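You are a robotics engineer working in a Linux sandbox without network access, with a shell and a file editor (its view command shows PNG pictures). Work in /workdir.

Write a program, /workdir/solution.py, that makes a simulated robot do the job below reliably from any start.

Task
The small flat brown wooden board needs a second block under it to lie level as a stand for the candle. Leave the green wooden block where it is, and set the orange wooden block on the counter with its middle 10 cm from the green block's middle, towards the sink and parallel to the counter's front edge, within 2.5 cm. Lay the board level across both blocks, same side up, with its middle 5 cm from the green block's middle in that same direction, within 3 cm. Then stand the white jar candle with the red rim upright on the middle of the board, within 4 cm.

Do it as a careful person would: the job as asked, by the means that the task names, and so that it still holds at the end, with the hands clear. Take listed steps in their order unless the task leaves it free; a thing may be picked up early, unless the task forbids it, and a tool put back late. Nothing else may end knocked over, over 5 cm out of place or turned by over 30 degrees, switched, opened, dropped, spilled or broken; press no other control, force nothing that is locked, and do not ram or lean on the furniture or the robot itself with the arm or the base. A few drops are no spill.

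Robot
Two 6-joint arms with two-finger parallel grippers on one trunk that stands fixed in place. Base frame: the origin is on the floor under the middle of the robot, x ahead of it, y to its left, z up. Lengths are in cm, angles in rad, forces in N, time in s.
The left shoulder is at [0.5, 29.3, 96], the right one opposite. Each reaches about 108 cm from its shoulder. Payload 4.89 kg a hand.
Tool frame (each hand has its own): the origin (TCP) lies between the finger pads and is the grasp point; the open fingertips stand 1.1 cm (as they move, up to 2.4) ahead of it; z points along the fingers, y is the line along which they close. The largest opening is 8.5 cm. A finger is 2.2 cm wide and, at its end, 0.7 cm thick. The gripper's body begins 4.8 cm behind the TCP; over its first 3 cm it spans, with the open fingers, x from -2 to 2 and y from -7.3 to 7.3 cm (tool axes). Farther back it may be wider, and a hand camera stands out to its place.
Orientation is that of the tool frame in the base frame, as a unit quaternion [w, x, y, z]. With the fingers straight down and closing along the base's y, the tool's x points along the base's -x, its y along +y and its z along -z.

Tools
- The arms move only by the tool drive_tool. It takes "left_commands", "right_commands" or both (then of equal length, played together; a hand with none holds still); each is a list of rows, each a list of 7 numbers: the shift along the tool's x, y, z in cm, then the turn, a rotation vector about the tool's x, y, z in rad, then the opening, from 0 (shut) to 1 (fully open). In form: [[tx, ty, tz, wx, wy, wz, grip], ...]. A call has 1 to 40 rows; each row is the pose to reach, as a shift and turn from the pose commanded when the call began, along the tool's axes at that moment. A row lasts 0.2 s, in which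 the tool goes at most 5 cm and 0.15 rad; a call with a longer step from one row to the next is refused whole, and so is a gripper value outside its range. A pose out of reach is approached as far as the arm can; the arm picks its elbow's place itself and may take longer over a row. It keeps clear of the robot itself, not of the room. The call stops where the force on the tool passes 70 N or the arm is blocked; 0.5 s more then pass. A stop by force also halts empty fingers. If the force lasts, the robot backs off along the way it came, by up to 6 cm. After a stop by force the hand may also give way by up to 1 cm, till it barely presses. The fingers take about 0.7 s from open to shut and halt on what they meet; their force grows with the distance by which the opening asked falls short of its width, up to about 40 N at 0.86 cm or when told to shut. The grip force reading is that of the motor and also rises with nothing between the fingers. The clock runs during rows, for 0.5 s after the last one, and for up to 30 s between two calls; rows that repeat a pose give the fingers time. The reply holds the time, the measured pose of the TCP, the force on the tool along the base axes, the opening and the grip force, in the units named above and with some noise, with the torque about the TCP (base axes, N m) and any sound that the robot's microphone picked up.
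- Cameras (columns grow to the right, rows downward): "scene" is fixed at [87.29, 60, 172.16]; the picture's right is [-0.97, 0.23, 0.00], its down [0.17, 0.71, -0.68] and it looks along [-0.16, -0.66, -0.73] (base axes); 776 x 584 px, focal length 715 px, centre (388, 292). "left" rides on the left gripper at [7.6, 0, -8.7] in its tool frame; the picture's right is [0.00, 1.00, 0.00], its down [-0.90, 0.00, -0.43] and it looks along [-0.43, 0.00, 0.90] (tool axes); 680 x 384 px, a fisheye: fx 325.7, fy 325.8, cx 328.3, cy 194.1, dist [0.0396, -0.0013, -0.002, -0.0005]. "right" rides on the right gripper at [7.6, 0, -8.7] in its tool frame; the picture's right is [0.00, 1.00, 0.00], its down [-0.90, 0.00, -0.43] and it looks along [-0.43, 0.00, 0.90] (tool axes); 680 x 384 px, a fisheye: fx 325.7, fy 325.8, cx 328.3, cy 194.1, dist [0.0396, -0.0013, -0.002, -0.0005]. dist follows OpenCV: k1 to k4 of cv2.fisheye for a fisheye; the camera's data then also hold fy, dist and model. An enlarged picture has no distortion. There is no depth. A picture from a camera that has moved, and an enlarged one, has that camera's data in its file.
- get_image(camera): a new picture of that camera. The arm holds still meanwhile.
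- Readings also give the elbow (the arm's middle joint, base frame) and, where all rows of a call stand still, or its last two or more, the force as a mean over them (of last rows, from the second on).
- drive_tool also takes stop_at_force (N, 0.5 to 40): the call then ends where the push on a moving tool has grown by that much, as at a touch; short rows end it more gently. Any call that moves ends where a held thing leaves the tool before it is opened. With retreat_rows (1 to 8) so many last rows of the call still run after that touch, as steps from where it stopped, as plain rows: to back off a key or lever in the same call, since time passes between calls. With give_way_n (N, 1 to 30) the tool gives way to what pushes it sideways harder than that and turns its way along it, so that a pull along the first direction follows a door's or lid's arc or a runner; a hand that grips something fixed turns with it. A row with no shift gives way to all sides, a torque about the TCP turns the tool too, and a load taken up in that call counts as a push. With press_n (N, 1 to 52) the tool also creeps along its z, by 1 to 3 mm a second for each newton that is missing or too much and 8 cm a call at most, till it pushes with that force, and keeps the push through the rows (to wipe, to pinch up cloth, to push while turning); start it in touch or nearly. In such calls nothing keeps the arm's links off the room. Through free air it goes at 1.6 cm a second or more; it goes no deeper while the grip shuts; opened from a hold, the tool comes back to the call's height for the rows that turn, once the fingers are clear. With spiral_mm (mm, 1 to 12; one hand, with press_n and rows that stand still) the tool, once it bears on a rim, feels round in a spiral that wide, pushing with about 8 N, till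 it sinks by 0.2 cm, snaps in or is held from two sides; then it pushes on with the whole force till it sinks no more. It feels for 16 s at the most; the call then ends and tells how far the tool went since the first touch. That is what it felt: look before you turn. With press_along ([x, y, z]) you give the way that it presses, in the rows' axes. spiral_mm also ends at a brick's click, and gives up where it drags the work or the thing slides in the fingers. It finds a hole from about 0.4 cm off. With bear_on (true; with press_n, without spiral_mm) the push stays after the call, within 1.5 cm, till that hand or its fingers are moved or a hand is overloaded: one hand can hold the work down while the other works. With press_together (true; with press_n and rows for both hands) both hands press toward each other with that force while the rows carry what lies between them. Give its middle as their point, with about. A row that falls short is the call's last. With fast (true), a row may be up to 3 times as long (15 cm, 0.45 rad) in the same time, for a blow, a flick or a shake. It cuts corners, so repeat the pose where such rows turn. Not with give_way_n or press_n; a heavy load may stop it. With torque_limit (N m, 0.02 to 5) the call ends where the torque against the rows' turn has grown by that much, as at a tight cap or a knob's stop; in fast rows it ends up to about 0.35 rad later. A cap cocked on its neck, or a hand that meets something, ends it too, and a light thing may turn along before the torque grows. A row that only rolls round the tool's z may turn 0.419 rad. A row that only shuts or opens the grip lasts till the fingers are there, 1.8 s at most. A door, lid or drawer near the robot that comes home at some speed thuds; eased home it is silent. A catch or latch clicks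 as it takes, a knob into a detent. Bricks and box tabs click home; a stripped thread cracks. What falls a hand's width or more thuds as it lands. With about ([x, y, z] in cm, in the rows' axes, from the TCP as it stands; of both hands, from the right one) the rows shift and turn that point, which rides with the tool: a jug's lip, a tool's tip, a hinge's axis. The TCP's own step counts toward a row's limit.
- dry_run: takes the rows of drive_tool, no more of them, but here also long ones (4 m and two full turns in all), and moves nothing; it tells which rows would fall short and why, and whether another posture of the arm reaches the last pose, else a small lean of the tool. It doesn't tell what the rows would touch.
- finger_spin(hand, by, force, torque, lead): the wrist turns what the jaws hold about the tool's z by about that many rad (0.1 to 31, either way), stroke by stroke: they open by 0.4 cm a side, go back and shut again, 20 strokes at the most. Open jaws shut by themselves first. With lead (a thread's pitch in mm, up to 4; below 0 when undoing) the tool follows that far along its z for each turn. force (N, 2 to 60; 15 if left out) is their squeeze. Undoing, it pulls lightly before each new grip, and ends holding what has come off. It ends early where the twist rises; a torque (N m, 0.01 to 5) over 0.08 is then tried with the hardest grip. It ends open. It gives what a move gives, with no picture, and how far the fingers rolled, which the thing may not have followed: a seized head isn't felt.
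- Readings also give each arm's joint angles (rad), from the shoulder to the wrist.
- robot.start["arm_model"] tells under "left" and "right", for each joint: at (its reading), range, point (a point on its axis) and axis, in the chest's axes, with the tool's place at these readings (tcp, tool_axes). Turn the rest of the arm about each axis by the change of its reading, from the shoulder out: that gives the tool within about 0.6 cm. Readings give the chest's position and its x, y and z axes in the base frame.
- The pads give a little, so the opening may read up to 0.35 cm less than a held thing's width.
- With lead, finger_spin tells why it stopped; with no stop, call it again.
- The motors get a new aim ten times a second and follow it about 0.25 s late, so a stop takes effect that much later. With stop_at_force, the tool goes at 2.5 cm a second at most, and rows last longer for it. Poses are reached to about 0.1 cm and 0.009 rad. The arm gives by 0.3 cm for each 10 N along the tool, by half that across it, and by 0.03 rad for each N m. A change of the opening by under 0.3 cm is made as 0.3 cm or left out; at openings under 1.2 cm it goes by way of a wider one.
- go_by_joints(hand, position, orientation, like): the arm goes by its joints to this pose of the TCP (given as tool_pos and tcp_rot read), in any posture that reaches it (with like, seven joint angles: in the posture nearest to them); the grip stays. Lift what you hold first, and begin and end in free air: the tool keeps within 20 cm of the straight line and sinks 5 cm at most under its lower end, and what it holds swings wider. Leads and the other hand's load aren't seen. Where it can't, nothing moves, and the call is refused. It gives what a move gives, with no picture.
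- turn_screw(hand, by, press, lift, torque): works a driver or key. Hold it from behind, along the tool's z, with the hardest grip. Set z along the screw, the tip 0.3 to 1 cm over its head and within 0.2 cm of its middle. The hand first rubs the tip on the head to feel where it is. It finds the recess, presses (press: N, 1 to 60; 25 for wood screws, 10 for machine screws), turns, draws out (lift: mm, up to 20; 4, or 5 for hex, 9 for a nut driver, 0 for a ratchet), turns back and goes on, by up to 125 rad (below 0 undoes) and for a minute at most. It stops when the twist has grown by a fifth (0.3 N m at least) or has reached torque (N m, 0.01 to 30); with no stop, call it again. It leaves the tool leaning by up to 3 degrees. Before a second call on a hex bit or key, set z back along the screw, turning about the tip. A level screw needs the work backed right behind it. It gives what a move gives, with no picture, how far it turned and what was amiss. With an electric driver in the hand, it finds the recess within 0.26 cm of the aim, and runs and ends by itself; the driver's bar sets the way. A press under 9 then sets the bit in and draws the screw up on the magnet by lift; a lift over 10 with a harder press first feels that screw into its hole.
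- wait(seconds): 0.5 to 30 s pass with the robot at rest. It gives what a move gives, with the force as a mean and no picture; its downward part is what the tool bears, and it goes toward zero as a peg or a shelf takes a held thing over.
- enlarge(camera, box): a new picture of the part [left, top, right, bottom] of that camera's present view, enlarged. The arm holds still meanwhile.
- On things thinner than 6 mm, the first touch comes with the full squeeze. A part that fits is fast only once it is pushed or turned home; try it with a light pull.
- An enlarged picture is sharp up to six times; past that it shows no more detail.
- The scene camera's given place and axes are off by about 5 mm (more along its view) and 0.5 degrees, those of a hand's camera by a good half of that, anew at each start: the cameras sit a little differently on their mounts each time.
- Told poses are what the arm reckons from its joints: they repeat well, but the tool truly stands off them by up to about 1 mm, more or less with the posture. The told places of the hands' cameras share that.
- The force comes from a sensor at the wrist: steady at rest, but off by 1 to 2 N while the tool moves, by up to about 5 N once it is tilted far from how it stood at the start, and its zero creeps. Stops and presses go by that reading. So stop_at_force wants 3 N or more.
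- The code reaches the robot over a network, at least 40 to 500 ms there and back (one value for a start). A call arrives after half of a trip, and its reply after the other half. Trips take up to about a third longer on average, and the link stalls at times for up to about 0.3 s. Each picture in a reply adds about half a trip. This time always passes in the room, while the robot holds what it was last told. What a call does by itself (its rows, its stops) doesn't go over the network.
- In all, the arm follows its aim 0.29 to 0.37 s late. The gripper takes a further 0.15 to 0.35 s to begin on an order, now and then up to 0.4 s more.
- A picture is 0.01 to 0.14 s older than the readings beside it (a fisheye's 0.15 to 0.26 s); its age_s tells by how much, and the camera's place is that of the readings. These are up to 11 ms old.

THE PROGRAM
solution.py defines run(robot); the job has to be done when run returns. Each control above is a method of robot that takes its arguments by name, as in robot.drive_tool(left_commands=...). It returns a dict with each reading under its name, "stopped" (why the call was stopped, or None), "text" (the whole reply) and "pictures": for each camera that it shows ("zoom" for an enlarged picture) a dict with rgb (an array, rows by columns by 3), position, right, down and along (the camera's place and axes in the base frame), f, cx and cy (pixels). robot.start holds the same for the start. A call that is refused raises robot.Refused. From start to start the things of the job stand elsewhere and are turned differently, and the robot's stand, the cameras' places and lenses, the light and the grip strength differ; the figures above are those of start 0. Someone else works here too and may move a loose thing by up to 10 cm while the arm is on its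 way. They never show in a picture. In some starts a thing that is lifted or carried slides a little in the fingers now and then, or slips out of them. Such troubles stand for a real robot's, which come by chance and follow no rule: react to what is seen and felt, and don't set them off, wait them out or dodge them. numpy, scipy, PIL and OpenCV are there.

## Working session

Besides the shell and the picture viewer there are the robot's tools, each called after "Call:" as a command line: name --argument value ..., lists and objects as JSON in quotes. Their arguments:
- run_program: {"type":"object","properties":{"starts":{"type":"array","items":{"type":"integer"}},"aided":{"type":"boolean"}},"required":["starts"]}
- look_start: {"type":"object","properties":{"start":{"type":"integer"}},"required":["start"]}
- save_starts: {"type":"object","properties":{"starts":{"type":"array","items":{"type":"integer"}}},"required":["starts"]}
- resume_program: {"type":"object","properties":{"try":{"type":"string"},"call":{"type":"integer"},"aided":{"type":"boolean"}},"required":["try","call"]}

Start 0 reads:
time_s: 0.0
left_tool_pos: [46.42, 9.85, 119.63]
left_tcp_rot: [0.0, 0.0, 1.0, -0.001]
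left_contact_force: [0.0, 0.0, 0.0]
left_moment: [0.0, 0.0, 0.0]
left_gripper_width: 8.51
left_gripper_force: 0.1
left_joint angles: [0.408, 0.024, 0.0, 1.41, 1.435, 1.571, 0.408]
left_elbow: [6.69, 41.0, 138.51]
right_tool_pos: [49.72, -25.89, 119.79]
right_tcp_rot: [0.0, 0.0, 1.0, 0.0]
right_contact_force: [0.0, 0.0, 0.0]
right_moment: [0.0, 0.0, 0.0]
right_gripper_width: 8.51
right_gripper_force: 0.0
right_joint angles: [0.061, -0.098, 0.0, 1.524, 1.426, 1.571, 0.061]
right_elbow: [1.8, -41.57, 138.31]
chest position: [0.0, -0.02, 96.0]
chest axes: [[1.0, -0.0002, 0.0], [0.0002, 1.0, 0.0], [0.0, 0.0, 1.0]]
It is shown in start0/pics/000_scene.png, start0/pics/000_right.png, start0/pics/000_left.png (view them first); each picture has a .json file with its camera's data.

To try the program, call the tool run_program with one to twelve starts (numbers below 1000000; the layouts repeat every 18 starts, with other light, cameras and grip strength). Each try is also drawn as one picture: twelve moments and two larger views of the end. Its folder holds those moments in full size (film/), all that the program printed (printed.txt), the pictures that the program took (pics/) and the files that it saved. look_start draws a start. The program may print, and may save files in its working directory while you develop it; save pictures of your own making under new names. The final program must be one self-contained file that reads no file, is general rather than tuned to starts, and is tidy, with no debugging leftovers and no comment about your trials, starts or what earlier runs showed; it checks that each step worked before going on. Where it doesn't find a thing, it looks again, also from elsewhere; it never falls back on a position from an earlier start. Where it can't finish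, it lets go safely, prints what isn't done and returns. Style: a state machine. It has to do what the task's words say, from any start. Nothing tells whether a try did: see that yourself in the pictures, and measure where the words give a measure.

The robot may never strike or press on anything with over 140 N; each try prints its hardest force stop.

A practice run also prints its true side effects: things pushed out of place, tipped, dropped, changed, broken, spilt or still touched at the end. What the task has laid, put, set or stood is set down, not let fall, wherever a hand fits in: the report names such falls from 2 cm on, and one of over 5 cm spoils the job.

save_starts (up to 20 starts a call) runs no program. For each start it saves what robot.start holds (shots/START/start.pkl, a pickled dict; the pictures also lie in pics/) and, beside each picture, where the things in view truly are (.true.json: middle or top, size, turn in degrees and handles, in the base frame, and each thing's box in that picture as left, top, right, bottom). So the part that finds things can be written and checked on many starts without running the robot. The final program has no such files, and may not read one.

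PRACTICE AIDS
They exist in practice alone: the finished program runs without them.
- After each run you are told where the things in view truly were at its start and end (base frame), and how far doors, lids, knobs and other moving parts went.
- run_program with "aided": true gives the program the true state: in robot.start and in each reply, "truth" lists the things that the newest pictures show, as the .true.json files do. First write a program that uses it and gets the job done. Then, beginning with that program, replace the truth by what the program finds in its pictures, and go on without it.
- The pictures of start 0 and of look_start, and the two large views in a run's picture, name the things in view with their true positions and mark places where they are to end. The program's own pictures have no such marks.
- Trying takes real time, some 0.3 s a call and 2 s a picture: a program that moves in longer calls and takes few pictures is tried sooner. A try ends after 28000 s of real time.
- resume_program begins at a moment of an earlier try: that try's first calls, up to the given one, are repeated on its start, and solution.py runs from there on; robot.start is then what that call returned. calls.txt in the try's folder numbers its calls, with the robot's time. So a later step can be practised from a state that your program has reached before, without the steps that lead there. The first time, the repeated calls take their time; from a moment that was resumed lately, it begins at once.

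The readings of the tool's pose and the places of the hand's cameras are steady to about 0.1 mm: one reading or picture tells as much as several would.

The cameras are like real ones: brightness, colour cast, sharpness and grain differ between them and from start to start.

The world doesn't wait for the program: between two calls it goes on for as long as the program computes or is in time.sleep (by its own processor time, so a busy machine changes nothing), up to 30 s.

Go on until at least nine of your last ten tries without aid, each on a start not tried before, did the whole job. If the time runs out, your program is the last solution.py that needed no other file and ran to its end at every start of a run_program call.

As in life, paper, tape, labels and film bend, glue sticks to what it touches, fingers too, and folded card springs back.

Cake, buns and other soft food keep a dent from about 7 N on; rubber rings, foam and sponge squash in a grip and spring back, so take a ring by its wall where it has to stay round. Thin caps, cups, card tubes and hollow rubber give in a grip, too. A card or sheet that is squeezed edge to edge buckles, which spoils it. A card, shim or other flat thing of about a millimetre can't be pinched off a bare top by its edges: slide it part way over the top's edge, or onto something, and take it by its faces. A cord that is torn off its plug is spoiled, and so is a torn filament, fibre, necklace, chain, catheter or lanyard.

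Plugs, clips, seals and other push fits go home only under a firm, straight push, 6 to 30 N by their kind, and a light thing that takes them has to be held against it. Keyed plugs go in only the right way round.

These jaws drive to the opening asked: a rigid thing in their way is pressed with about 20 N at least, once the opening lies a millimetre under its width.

```bash
cd /workdir; ls -laR . | head -50; cat start0/pics/*.json; nproc; free -g; python3 -V; pip list 2>/dev/null
```

```text
.:
total 16
drwxr-xr-x  4 agent agent 4096 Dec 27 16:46 .
drwxr-xr-x 22 root  root  4096 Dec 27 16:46 ..
drwxr-xr-x  2 agent agent 4096 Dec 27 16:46 pics
drwxr-xr-x  3 agent agent 4096 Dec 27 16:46 start0

./pics:
total 8
drwxr-xr-x 2 agent agent 4096 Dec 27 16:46 .
drwxr-xr-x 4 agent agent 4096 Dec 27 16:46 ..

./start0:
total 12
drwxr-xr-x 3 agent agent 4096 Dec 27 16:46 .
drwxr-xr-x 4 agent agent 4096 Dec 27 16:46 ..
drwxr-xr-x 2 agent agent 4096 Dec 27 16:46 pics

./start0/pics:
total 1284
drwxr-xr-x 2 agent agent   4096 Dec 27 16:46 .
drwxr-xr-x 3 agent agent   4096 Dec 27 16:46 ..
-rw-r--r-- 1 agent agent    268 Jan  1  1970 000_left.json
-rw-r--r-- 1 agent agent 352681 Jan  1  1970 000_left.png
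-rw-r--r-- 1 agent agent    269 Jan  1  1970 000_right.json
-rw-r--r-- 1 agent agent 366700 Jan  1  1970 000_right.png
-rw-r--r-- 1 agent agent    192 Jan  1  1970 000_scene.json
-rw-r--r-- 1 agent agent 569326 Jan  1  1970 000_scene.png
{"position": [38.68, 9.87, 128.25], "right": [0.0002, 1.0, -0.0003], "down": [0.9032, -0.0, 0.4293], "along": [0.4293, -0.0004, -0.9032], "f": 325.7, "cx": 328.3, "cy": 194.1, "fy": 325.8, "dist": [0.0396, -0.0013, -0.002, -0.0005], "model": "fisheye", "age_s": 0.162}{"position": [42.08, -25.84, 128.37], "right": [-0.0002, 1.0, 0.0007], "down": [0.9031, -0.0, 0.4294], "along": [0.4294, 0.0007, -0.9031], "f": 325.7, "cx": 328.3, "cy": 194.1, "fy": 325.8, "dist": [0.0396, -0.0013, -0.002, -0.0005], "model": "fisheye", "age_s": 0.232}{"position": [87.29, 60.0, 172.16], "right": [-0.973, 0.2308, 0.0], "down": [0.1689, 0.7122, -0.6814], "along": [-0.1572, -0.663, -0.732], "f": 715.2, "cx": 388.0, "cy": 292.0, "age_s": 0.087}2
               total        used        free      shared  buff/cache   available
Mem:               3           0           3           0           0           3
Swap:              0           0           0
Python 3.13.15
```

View /workdir/start0/pics/000_scene.png

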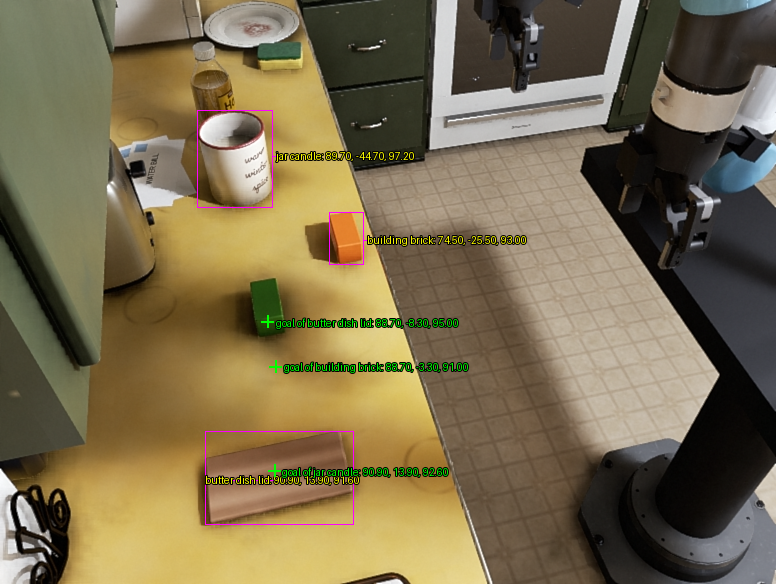

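View /workdir/start0/pics/000_right.png

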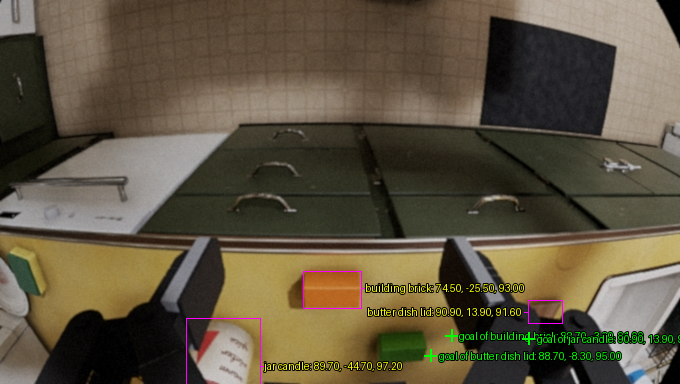

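View /workdir/start0/pics/000_left.png

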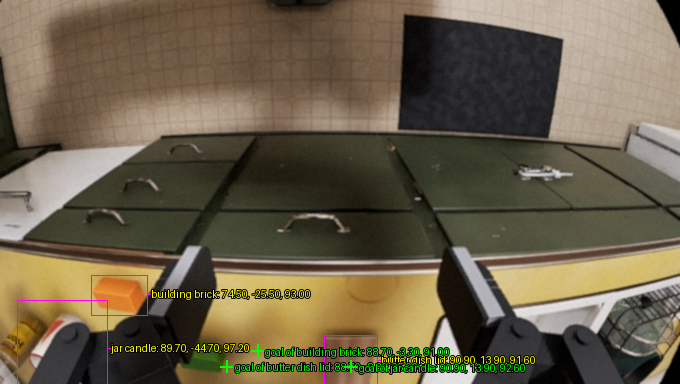

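Call:
save_starts --starts '[0,1,2,3,4,5,6,7,8,9,10,11,12,13,14,15,16,17]'

```text
shots/0: start.pkl, pics/000_scene.true.json, pics/000_right.true.json, pics/000_left.true.json
shots/1: start.pkl, pics/000_scene.true.json, pics/000_right.true.json, pics/000_left.true.json
shots/2: start.pkl, pics/000_scene.true.json, pics/000_right.true.json, pics/000_left.true.json
shots/3: start.pkl, pics/000_scene.true.json, pics/000_right.true.json, pics/000_left.true.json
shots/4: start.pkl, pics/000_scene.true.json, pics/000_right.true.json, pics/000_left.true.json
shots/5: start.pkl, pics/000_scene.true.json, pics/000_right.true.json, pics/000_left.true.json
shots/6: start.pkl, pics/000_scene.true.json, pics/000_right.true.json, pics/000_left.true.json
shots/7: start.pkl, pics/000_scene.true.json, pics/000_right.true.json, pics/000_left.true.json
shots/8: start.pkl, pics/000_scene.true.json, pics/000_right.true.json, pics/000_left.true.json
shots/9: start.pkl, pics/000_scene.true.json, pics/000_right.true.json, pics/000_left.true.json
shots/10: start.pkl, pics/000_scene.true.json, pics/000_right.true.json, pics/000_left.true.json
shots/11: start.pkl, pics/000_scene.true.json, pics/000_right.true.json, pics/000_left.true.json
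shots/12: start.pkl, pics/000_scene.true.json, pics/000_right.true.json, pics/000_left.true.json
shots/13: start.pkl, pics/000_scene.true.json, pics/000_right.true.json, pics/000_left.true.json
shots/14: start.pkl, pics/000_scene.true.json, pics/000_right.true.json, pics/000_left.true.json
shots/15: start.pkl, pics/000_scene.true.json, pics/000_right.true.json, pics/000_left.true.json
shots/16: start.pkl, pics/000_scene.true.json, pics/000_right.true.json, pics/000_left.true.json
shots/17: start.pkl, pics/000_scene.true.json, pics/000_right.true.json, pics/000_left.true.json
```

```bash
cd /workdir; ls -R shots/0; cat shots/0/pics/000_scene.true.json; echo; cat shots/0/pics/000_left.true.json; python3 -c "
import pickle
d=pickle.load(open('shots/0/start.pkl','rb'))
for k,v in d.items():
    if k=='pictures':
        for c,p in v.items(): print(c,{a:(b if a!='rgb' else b.shape) for a,b in p.items()})
    else: print(k,':',v)
import cv2,scipy,numpy,PIL;print(cv2.__version__,scipy.__version__,numpy.__version__)
"
```

```text
shots/0:
pics
start.pkl

shots/0/pics:
000_left.json
000_left.png
000_left.true.json
000_right.json
000_right.png
000_right.true.json
000_scene.json
000_scene.png
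000_scene.true.json
{"time_s": 0.0, "things": [{"name": "building brick", "centre": [74.5, -25.5, 93.0], "size": [8.0, 4.0, 4.0], "yaw": -90.0, "tilt": 0, "foot_top_z": [91.0, 95.0], "box": [329, 212, 363, 264]}, {"name": "toaster counter", "top": [91.0, -20.0, 91.0], "size": [90.0, 38.0], "yaw": -90.0}, {"name": "butter dish lid", "centre": [90.9, 13.9, 91.6], "size": [17.4, 8.9, 1.3], "yaw": 0.0, "tilt": 0, "foot_top_z": [91.0, 92.3], "box": [205, 431, 353, 524]}, {"name": "jar candle", "centre": [89.7, -44.7, 97.2], "size": [10.8, 10.8, 12.5], "yaw": -102.0, "tilt": 0, "foot_top_z": [91.0, 103.5], "box": [197, 110, 272, 207]}]}
{"time_s": 0.0, "things": [{"name": "building brick", "centre": [74.5, -25.5, 93.0], "size": [8.0, 4.0, 4.0], "yaw": -90.0, "tilt": 0, "foot_top_z": [91.0, 95.0], "box": [91, 275, 147, 315]}, {"name": "toaster counter", "top": [91.0, -20.0, 91.0], "size": [90.0, 38.0], "yaw": -90.0}, {"name": "butter dish lid", "centre": [90.9, 13.9, 91.6], "size": [17.4, 8.9, 1.3], "yaw": 0.0, "tilt": 0, "foot_top_z": [91.0, 92.3], "box": [324, 335, 377, 390]}, {"name": "jar candle", "centre": [89.7, -44.7, 97.2], "size": [10.8, 10.8, 12.5], "yaw": -102.0, "tilt": 0, "foot_top_z": [91.0, 103.5], "box": [17, 300, 107, 392]}]}stopped : None
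text : time_s: 0.0
left_tool_pos: [46.42, 9.85, 119.63]
left_tcp_rot: [0.0, 0.0, 1.0, -0.001]
left_contact_force: [0.0, 0.0, 0.0]
left_moment: [0.0, 0.0, 0.0]
left_gripper_width: 8.51
left_gripper_force: 0.1
left_joint angles: [0.408, 0.024, 0.0, 1.41, 1.435, 1.571, 0.408]
left_elbow: [6.69, 41.0, 138.51]
right_tool_pos: [49.72, -25.89, 119.79]
right_tcp_rot: [0.0, 0.0, 1.0, 0.0]
right_contact_force: [0.0, 0.0, 0.0]
right_moment: [0.0, 0.0, 0.0]
right_gripper_width: 8.51
right_gripper_force: 0.0
right_joint angles: [0.061, -0.098, 0.0, 1.524, 1.426, 1.571, 0.061]
right_elbow: [1.8, -41.57, 138.31]
chest position: [0.0, -0.02, 96.0]
chest axes: [[1.0, -0.0002, 0.0], [0.0002, 1.0, 0.0], [0.0, 0.0, 1.0]]
time_s : 0.0
left_tool_pos : [46.42, 9.85, 119.63]
left_tcp_rot : [0.0, 0.0, 1.0, -0.001]
left_contact_force : [0.0, 0.0, 0.0]
left_moment : [0.0, 0.0, 0.0]
left_gripper_width : 8.51
left_gripper_force : 0.1
left_joint angles : [0.408, 0.024, 0.0, 1.41, 1.435, 1.571, 0.408]
left_elbow : [6.69, 41.0, 138.51]
right_tool_pos : [49.72, -25.89, 119.79]
right_tcp_rot : [0.0, 0.0, 1.0, 0.0]
right_contact_force : [0.0, 0.0, 0.0]
right_moment : [0.0, 0.0, 0.0]
right_gripper_width : 8.51
right_gripper_force : 0.0
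right_joint angles : [0.061, -0.098, 0.0, 1.524, 1.426, 1.571, 0.061]
right_elbow : [1.8, -41.57, 138.31]
chest position : [0.0, -0.02, 96.0]
chest axes : [[1.0, -0.0002, 0.0], [0.0002, 1.0, 0.0], [0.0, 0.0, 1.0]]
scene {'position': array([ 87.29,  60.  , 172.16]), 'right': array([-0.973 ,  0.2308,  0.    ]), 'down': array([ 0.1689,  0.7122, -0.6814]), 'along': array([-0.1572, -0.663 , -0.732 ]), 'f': 715.2, 'cx': 388.0, 'cy': 292.0, 'age_s': 0.087, 'rgb': (584, 776, 3)}
right {'position': array([ 42.08, -25.84, 128.37]), 'right': array([-2.e-04,  1.e+00,  7.e-04]), 'down': array([ 0.9031, -0.    ,  0.4294]), 'along': array([ 4.294e-01,  7.000e-04, -9.031e-01]), 'f': 325.7, 'cx': 328.3, 'cy': 194.1, 'fy': 325.8, 'dist': array([ 0.0396, -0.0013, -0.002 , -0.0005]), 'model': 'fisheye', 'age_s': 0.232, 'rgb': (384, 680, 3)}
left {'position': array([ 38.68,   9.87, 128.25]), 'right': array([ 2.e-04,  1.e+00, -3.e-04]), 'down': array([ 0.9032, -0.    ,  0.4293]), 'along': array([ 4.293e-01, -4.000e-04, -9.032e-01]), 'f': 325.7, 'cx': 328.3, 'cy': 194.1, 'fy': 325.8, 'dist': array([ 0.0396, -0.0013, -0.002 , -0.0005]), 'model': 'fisheye', 'age_s': 0.162, 'rgb': (384, 680, 3)}
arm_model : {'left': {'at': [0.40911, 0.02356, 0.0, 1.41075, 1.43536, 1.5701, 0.40893], 'range': [[-2.96706, 2.96706], [-1.65806, 1.95477], [0.0, 0.0], [0.03491, 2.86234], [-1.15192, 4.76475], [-2.96706, 2.96706], [-3.05433, 3.05433]], 'point': [[6.0, 42.0, 0.0], [0.51, 29.34, 0.0], [0.51, 29.34, 0.0], [6.64, 40.96, 42.49], [42.27, 25.51, 47.82], [37.22, 13.86, 47.82], [46.4, 9.87, 37.83]], 'axis': [[0.0, 0.0, -1.0], [0.3978, 0.9175, 0.0], [0.0, 0.0, 0.0], [0.3978, 0.9175, 0.0], [-0.3978, -0.9175, 0.0], [0.9175, -0.3978, 0.001], [-0.0007, 0.001, 1.0]], 'slides': [False, False, False, False, False, False,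 False], 'tcp': [46.41, 9.86, 23.63], 'tool_axes': [[-1.0, 0.0002, -0.0007], [0.0002, 1.0, -0.001], [0.0007, -0.001, -1.0]]}, 'right': {'at': [0.06161, -0.09809, 0.0, 1.5235, 1.42576, 1.5708, 0.06144], 'range': [[-2.96706, 2.96706], [-1.65806, 1.95477], [0.0, 0.0], [0.03491, 2.86234], [-1.15192, 4.76475], [-2.96706, 2.96706], [-3.05433, 3.05433]], 'point': [[6.0, -42.0, 0.0], [5.15, -28.23, 0.0], [5.15, -28.23, 0.0], [1.8, -41.56, 42.3], [40.52, -39.17, 47.98], [39.73, -26.5, 47.98], [49.72, -25.88, 37.98]], 'axis': [[0.0, 0.0, 1.0], [-0.0615, 0.9981, 0.0], [0.0, 0.0, 0.0], [-0.0615, 0.9981, 0.0], [0.0615, -0.9981, 0.0], [-0.9981, -0.0615, -0.0004], [0.0004, 0.0, -1.0]], 'slides': [False, False, False, False, False, False, False], 'tcp': [49.72, -25.88, 23.78], 'tool_axes': [[-1.0, -0.0001, -0.0004], [-0.0001, 1.0, 0.0], [0.0004, 0.0, -1.0]]}}
4.12.0 1.16.1 2.3.5
```

```bash
cd /workdir; cat > show.py <<'E'
import pickle,json,sys,numpy as np,cv2
for s in range(18):
    d=pickle.load(open(f'shots/{s}/start.pkl','rb'))
    print(s,d['left_tool_pos'],d['right_tool_pos'],d['chest position'],d['chest axes'][0],d['pictures']['scene']['position'],d['pictures']['scene']['along'],d['pictures']['scene']['f'])
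    seen={}
    for c in ['scene','left','right']:
        for t in json.load(open(f'shots/{s}/pics/000_{c}.true.json'))['things']:
            seen.setdefault(t['name'],t)
    for n,t in seen.items(): print('    ',n,t.get('centre',t.get('top')),t['size'],t['yaw'],t.get('box'))
for k in range(3):
    ims=[pickle.load(open(f'shots/{s}/start.pkl','rb'))['pictures']['scene']['rgb'] for s in range(6*k,6*k+6)]
    ims=[cv2.resize(i,(776,584)) for i in ims]
    m=np.vstack([np.hstack(ims[:3]),np.hstack(ims[3:])])
    cv2.imwrite(f'pics/m{k}.png',m[...,::-1])
E
python3 show.py
```

```text
0 [46.42, 9.85, 119.63] [49.72, -25.89, 119.79] [0.0, -0.02, 96.0] [1.0, -0.0002, 0.0] [ 87.29  60.   172.16] [-0.1572 -0.663  -0.732 ] 715.2
     building brick [74.5, -25.5, 93.0] [8.0, 4.0, 4.0] -90.0 [329, 212, 363, 264]
     toaster counter [91.0, -20.0, 91.0] [90.0, 38.0] -90.0 None
     butter dish lid [90.9, 13.9, 91.6] [17.4, 8.9, 1.3] 0.0 [205, 431, 353, 524]
     jar candle [89.7, -44.7, 97.2] [10.8, 10.8, 12.5] -102.0 [197, 110, 272, 207]
1 [52.92, 18.44, 116.14] [51.63, -21.84, 115.98] [0.0, -0.01, 95.99] [1.0, -0.0002, 0.0] [ 95.67  65.33 165.92] [-0.3185 -0.6611 -0.6794] 802.3
     building brick [68.0, -5.2, 93.0] [8.0, 4.0, 4.0] -90.0 [317, 270, 369, 337]
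     toaster counter [86.0, -20.0, 91.0] [90.0, 38.0] -90.0 None
     butter dish lid [76.1, 24.2, 91.6] [17.4, 8.9, 1.3] 0.0 [290, 450, 476, 583]
     jar candle [78.8, -36.3, 97.2] [10.8, 10.8, 12.5] 161.0 [144, 114, 233, 227]
2 [52.48, 19.71, 119.9] [56.16, -28.54, 119.16] [-0.01, 0.02, 96.0] [1.0, -0.0002, 0.0] [ 51.59  59.21 171.22] [ 0.2636 -0.6382 -0.7233] 602.8
     building brick [79.3, -37.1, 93.0] [8.0, 4.0, 4.0] -90.0 [425, 181, 456, 221]
     toaster counter [86.0, -20.0, 91.0] [90.0, 38.0] -90.0 None
     butter dish lid [74.4, 25.3, 91.6] [17.4, 8.9, 1.3] 0.0 [262, 424, 397, 520]
     jar candle [89.7, -23.3, 97.2] [10.8, 10.8, 12.5] 162.0 [337, 167, 397, 253]
3 [52.75, 18.98, 115.52] [56.28, -20.16, 114.53] [-0.0, 0.01, 96.01] [1.0, -0.0002, 0.0] [ 77.88 -76.46 187.54] [ 0.0306  0.5576 -0.8295] 534.5
     building brick [80.4, -11.4, 93.0] [8.0, 4.0, 4.0] -90.0 [373, 268, 393, 309]
     toaster counter [86.0, -15.0, 91.0] [90.0, 38.0] -90.0 None
     butter dish lid [95.1, 19.2, 91.6] [17.4, 8.9, 1.3] 0.0 [400, 173, 472, 202]
     jar candle [84.9, -31.8, 97.2] [10.8, 10.8, 12.5] 23.0 [382, 321, 444, 403]
4 [51.82, 21.24, 119.22] [48.46, -28.08, 124.92] [0.01, 0.01, 95.99] [1.0, -0.0002, 0.0] [ 43.64 -90.72 176.83] [ 0.4354  0.6337 -0.6394] 753.4
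     building brick [66.5, -2.1, 93.0] [8.0, 4.0, 4.0] -90.0 [168, 323, 214, 377]
     toaster counter [86.0, -20.0, 91.0] [90.0, 38.0] -90.0 None
     butter dish lid [94.1, 22.5, 91.6] [17.4, 8.9, 1.3] 0.0 [224, 202, 323, 253]
     jar candle [74.7, -39.1, 97.2] [10.8, 10.8, 12.5] -116.0 [313, 400, 402, 528]
5 [49.24, 26.74, 124.26] [50.61, -24.05, 118.48] [-0.0, -0.0, 95.98] [1.0, -0.0002, 0.0] [ 83.19  53.7  186.61] [-0.204  -0.4903 -0.8473] 681.1
     building brick [72.7, 12.5, 93.0] [8.0, 4.0, 4.0] -90.0 [329, 355, 372, 419]
     toaster counter [86.0, -15.0, 91.0] [90.0, 38.0] -90.0 None
     butter dish lid [80.8, 30.0, 91.6] [17.4, 8.9, 1.3] 0.0 [271, 468, 412, 578]
     jar candle [75.0, -38.1, 97.2] [10.8, 10.8, 12.5] -88.0 [198, 93, 273, 187]
6 [48.81, 27.54, 124.44] [45.1, -14.79, 124.09] [-0.01, -0.02, 96.0] [1.0, -0.0002, 0.0] [ 45.59  68.73 165.48] [ 0.411  -0.5851 -0.6991] 746.4
     building brick [73.4, -9.7, 93.0] [8.0, 4.0, 4.0] -90.0 [517, 226, 569, 284]
     toaster counter [86.0, -10.0, 91.0] [90.0, 38.0] -90.0 None
     butter dish lid [97.8, 31.2, 91.6] [17.4, 8.9, 1.3] 0.0 [151, 312, 297, 417]
     jar candle [91.1, -12.7, 97.2] [10.8, 10.8, 12.5] -75.0 [416, 123, 493, 231]
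7 [44.82, 15.52, 122.7] [50.57, -24.28, 120.14] [-0.0, -0.03, 96.0] [1.0, -0.0002, 0.0] [ 73.43  67.06 166.39] [-0.0961 -0.7138 -0.6937] 673.8
     building brick [71.0, -24.1, 93.0] [8.0, 4.0, 4.0] -90.0 [325, 207, 353, 255]
     toaster counter [81.0, -15.0, 91.0] [90.0, 38.0] -90.0 None
     butter dish lid [83.4, 20.1, 91.6] [17.4, 8.9, 1.3] 0.0 [195, 429, 339, 508]
     jar candle [69.7, -41.6, 97.2] [10.8, 10.8, 12.5] 161.0 [304, 108, 367, 197]
8 [51.76, 21.54, 121.1] [36.09, -61.69, 124.83] [0.01, 0.01, 95.99] [1.0, 0.0, 0.0] [ 79.75  66.4  165.89] [-0.1215 -0.7711 -0.625 ] 592.6
     building brick [92.9, -7.6, 93.0] [8.0, 4.0, 4.0] -90.0 [230, 338, 258, 388]
     toaster counter [86.0, -20.0, 91.0] [90.0, 38.0] -90.0 None
     butter dish lid [81.3, 18.9, 91.6] [17.4, 8.9, 1.3] 0.0 [259, 460, 388, 532]
     jar candle [74.8, -19.5, 97.2] [10.8, 10.8, 12.5] -30.0 [310, 246, 372, 334]
9 [43.78, 18.17, 124.84] [45.96, -11.77, 119.55] [0.01, -0.0, 95.98] [1.0, 0.0, 0.0] [ 93.25  63.62 176.72] [-0.2668 -0.5524 -0.7898] 669.7
     building brick [70.6, 7.0, 93.0] [8.0, 4.0, 4.0] -90.0 [338, 283, 382, 342]
     toaster counter [86.0, -10.0, 91.0] [90.0, 38.0] -90.0 None
     butter dish lid [95.7, 30.7, 91.6] [17.4, 8.9, 1.3] 0.0 [179, 466, 332, 584]
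     jar candle [77.3, -24.1, 97.2] [10.8, 10.8, 12.5] -41.0 [209, 129, 285, 226]
10 [43.89, 17.95, 124.66] [59.35, -29.95, 117.05] [0.0, -0.01, 96.0] [1.0, -0.0002, 0.0] [ 84.68  69.37 162.71] [-0.2369 -0.7328 -0.6379] 659.6
     building brick [65.8, -34.1, 93.0] [8.0, 4.0, 4.0] -90.0 [299, 197, 330, 239]
     toaster counter [81.0, -20.0, 91.0] [90.0, 38.0] -90.0 None
     butter dish lid [79.0, 25.5, 91.6] [17.4, 8.9, 1.3] 0.0 [242, 460, 400, 563]
     jar candle [82.2, -22.3, 97.2] [10.8, 10.8, 12.5] -35.0 [190, 200, 269, 299]Traceback (most recent call last):
  File "/workdir/show.py", line 9, in <module>
    for n,t in seen.items(): print('    ',n,t.get('centre',t.get('top')),t['size'],t['yaw'],t.get('box'))
                                                                         ~^^^^^^^^
KeyError: 'size'
```

View /workdir/pics/m0.png

```text
The path /workdir/pics/m0.png does not exist. Please provide a valid path.
```

View /workdir/pics/m1.png

```text
The path /workdir/pics/m1.png does not exist. Please provide a valid path.
```

View /workdir/pics/m2.png

```text
The path /workdir/pics/m2.png does not exist. Please provide a valid path.
```

```bash
cd /workdir; sed -i "s/t\['size'\],t\['yaw'\],t.get('box'))/t.get('size'),t.get('yaw'),t.get('box'), '' if 'size' in t else t)/" show.py; python3 show.py | tail -42
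```

```text
     building brick [65.8, -34.1, 93.0] [8.0, 4.0, 4.0] -90.0 [299, 197, 330, 239] 
     toaster counter [81.0, -20.0, 91.0] [90.0, 38.0] -90.0 None 
     butter dish lid [79.0, 25.5, 91.6] [17.4, 8.9, 1.3] 0.0 [242, 460, 400, 563] 
     jar candle [82.2, -22.3, 97.2] [10.8, 10.8, 12.5] -35.0 [190, 200, 269, 299] 
     toaster cancel button [94.8, -29.7, 94.8] None None None {'name': 'toaster cancel button', 'centre': [94.8, -29.7, 94.8], 'handles': [[94.6, -29.8, 94.8]], 'moves': 'slides', 'axis': [0.99, 0.1, 0.0], 'now': -0.0, 'shut_open': [0.0, 0.2]}
     toaster browning dial [95.0, -35.7, 94.8] None None [147, 226, 156, 239] {'name': 'toaster browning dial', 'centre': [95.0, -35.7, 94.8], 'handles': [[94.9, -35.8, 94.8]], 'moves': 'turns', 'axis': [0.99, 0.1, 0.0], 'pivot': [95.6, -35.7, 94.8], 'now': 100.0, 'shut_open': [0.0, 250.0], 'box': [147, 226, 156, 239]}
     honey bottle [82.0, -61.5, 100.5] [7.2, 7.2, 19.0] -90.0 [184, 82, 229, 178] 
11 [45.07, 14.76, 124.15] [51.22, -22.78, 118.06] [0.01, -0.0, 96.0] [1.0, -0.0002, 0.0] [ 62.57  90.74 192.43] [ 0.0533 -0.695  -0.717 ] 802.3
     building brick [90.8, -4.7, 93.0] [8.0, 4.0, 4.0] -90.0 [251, 258, 284, 306] 
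     toaster counter [81.0, -15.0, 91.0] [90.0, 38.0] -90.0 None 
     butter dish lid [75.4, 24.8, 91.6] [17.4, 8.9, 1.3] 0.0 [274, 406, 397, 464] 
     jar candle [67.4, -41.6, 97.2] [10.8, 10.8, 12.5] 158.0 [385, 97, 443, 181] 
12 [43.37, 19.1, 125.24] [51.39, -22.57, 122.49] [0.01, -0.01, 96.0] [1.0, -0.0002, 0.0] [ 55.86  54.61 186.06] [ 0.104  -0.5306 -0.8412] 675.8
     building brick [64.9, -13.9, 93.0] [8.0, 4.0, 4.0] -90.0 [400, 218, 432, 271] 
     toaster counter [81.0, -15.0, 91.0] [90.0, 38.0] -90.0 None 
     butter dish lid [81.9, 30.3, 91.6] [17.4, 8.9, 1.3] 0.0 [171, 437, 308, 522] 
     jar candle [65.2, -32.6, 97.2] [10.8, 10.8, 12.5] 15.0 [404, 99, 468, 192] 
13 [44.57, 16.31, 123.7] [44.77, -15.76, 120.91] [0.01, -0.0, 95.99] [1.0, 0.0, 0.0] [ 86.62  70.89 162.82] [-0.1918 -0.7284 -0.6578] 757.3
     building brick [67.0, 6.0, 93.0] [8.0, 4.0, 4.0] -90.0 [380, 320, 426, 388] 
     toaster counter [86.0, -15.0, 91.0] [90.0, 38.0] -90.0 None 
     butter dish lid [92.2, 11.4, 91.6] [17.4, 8.9, 1.3] 0.0 [130, 390, 287, 481] 
     jar candle [73.8, -22.0, 97.2] [10.8, 10.8, 12.5] -172.0 [264, 154, 345, 265] 
14 [53.14, 34.29, 122.11] [44.88, -15.29, 123.41] [0.01, -0.01, 96.01] [1.0, -0.0002, 0.0] [ 90.81  69.35 169.27] [-0.277  -0.6691 -0.6896] 721.0
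     building brick [74.4, -0.8, 93.0] [8.0, 4.0, 4.0] -90.0 [285, 303, 330, 365] 
     toaster counter [86.0, -20.0, 91.0] [90.0, 38.0] -90.0 None 
     butter dish lid [85.4, 25.7, 91.6] [17.4, 8.9, 1.3] 0.0 [209, 464, 373, 583] 
     jar candle [70.0, -29.1, 97.2] [10.8, 10.8, 12.5] -119.0 [237, 145, 311, 243] 
15 [55.28, 37.97, 118.38] [38.18, -7.05, 121.23] [-0.02, -0.01, 96.0] [1.0, -0.0002, 0.0] [ 85.99  81.91 159.17] [-0.165  -0.7739 -0.6114] 800.7
     building brick [71.8, -1.5, 93.0] [8.0, 4.0, 4.0] -90.0 [345, 269, 384, 330] 
     toaster counter [86.0, -10.0, 91.0] [90.0, 38.0] -90.0 None 
     butter dish lid [82.2, 30.4, 91.6] [17.4, 8.9, 1.3] 0.0 [233, 462, 413, 562] 
     jar candle [74.4, -15.3, 97.2] [10.8, 10.8, 12.5] 132.0 [287, 162, 367, 276] 
16 [43.69, 18.36, 123.16] [51.83, -21.45, 120.33] [0.01, 0.0, 96.0] [1.0, -0.0002, 0.0] [ 90.64  57.77 175.57] [-0.2992 -0.5716 -0.764 ] 725.7
     building brick [84.7, -4.8, 93.0] [8.0, 4.0, 4.0] -90.0 [188, 319, 238, 386] 
     toaster counter [81.0, -15.0, 91.0] [90.0, 38.0] -90.0 None 
     butter dish lid [80.7, 24.4, 91.6] [17.4, 8.9, 1.3] 0.0 [248, 461, 410, 584] 
     jar candle [72.1, -30.6, 97.2] [10.8, 10.8, 12.5] 115.0 [187, 135, 269, 239] 
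17 [51.99, 20.97, 120.22] [44.46, -16.49, 125.14] [0.0, -0.01, 96.0] [1.0, -0.0002, 0.0] [ 75.84 -92.84 177.95] [-0.0291  0.6627 -0.7483] 510.2
     building brick [70.1, -17.8, 93.0] [8.0, 4.0, 4.0] -90.0 [362, 275, 382, 314] 
     toaster counter [81.0, -20.0, 91.0] [90.0, 38.0] -90.0 None 
     butter dish lid [71.5, 24.1, 91.6] [17.4, 8.9, 1.3] 0.0 [354, 173, 418, 196] 
     jar candle [66.4, -40.0, 97.2] [10.8, 10.8, 12.5] 64.0 [312, 323, 375, 409] 
```

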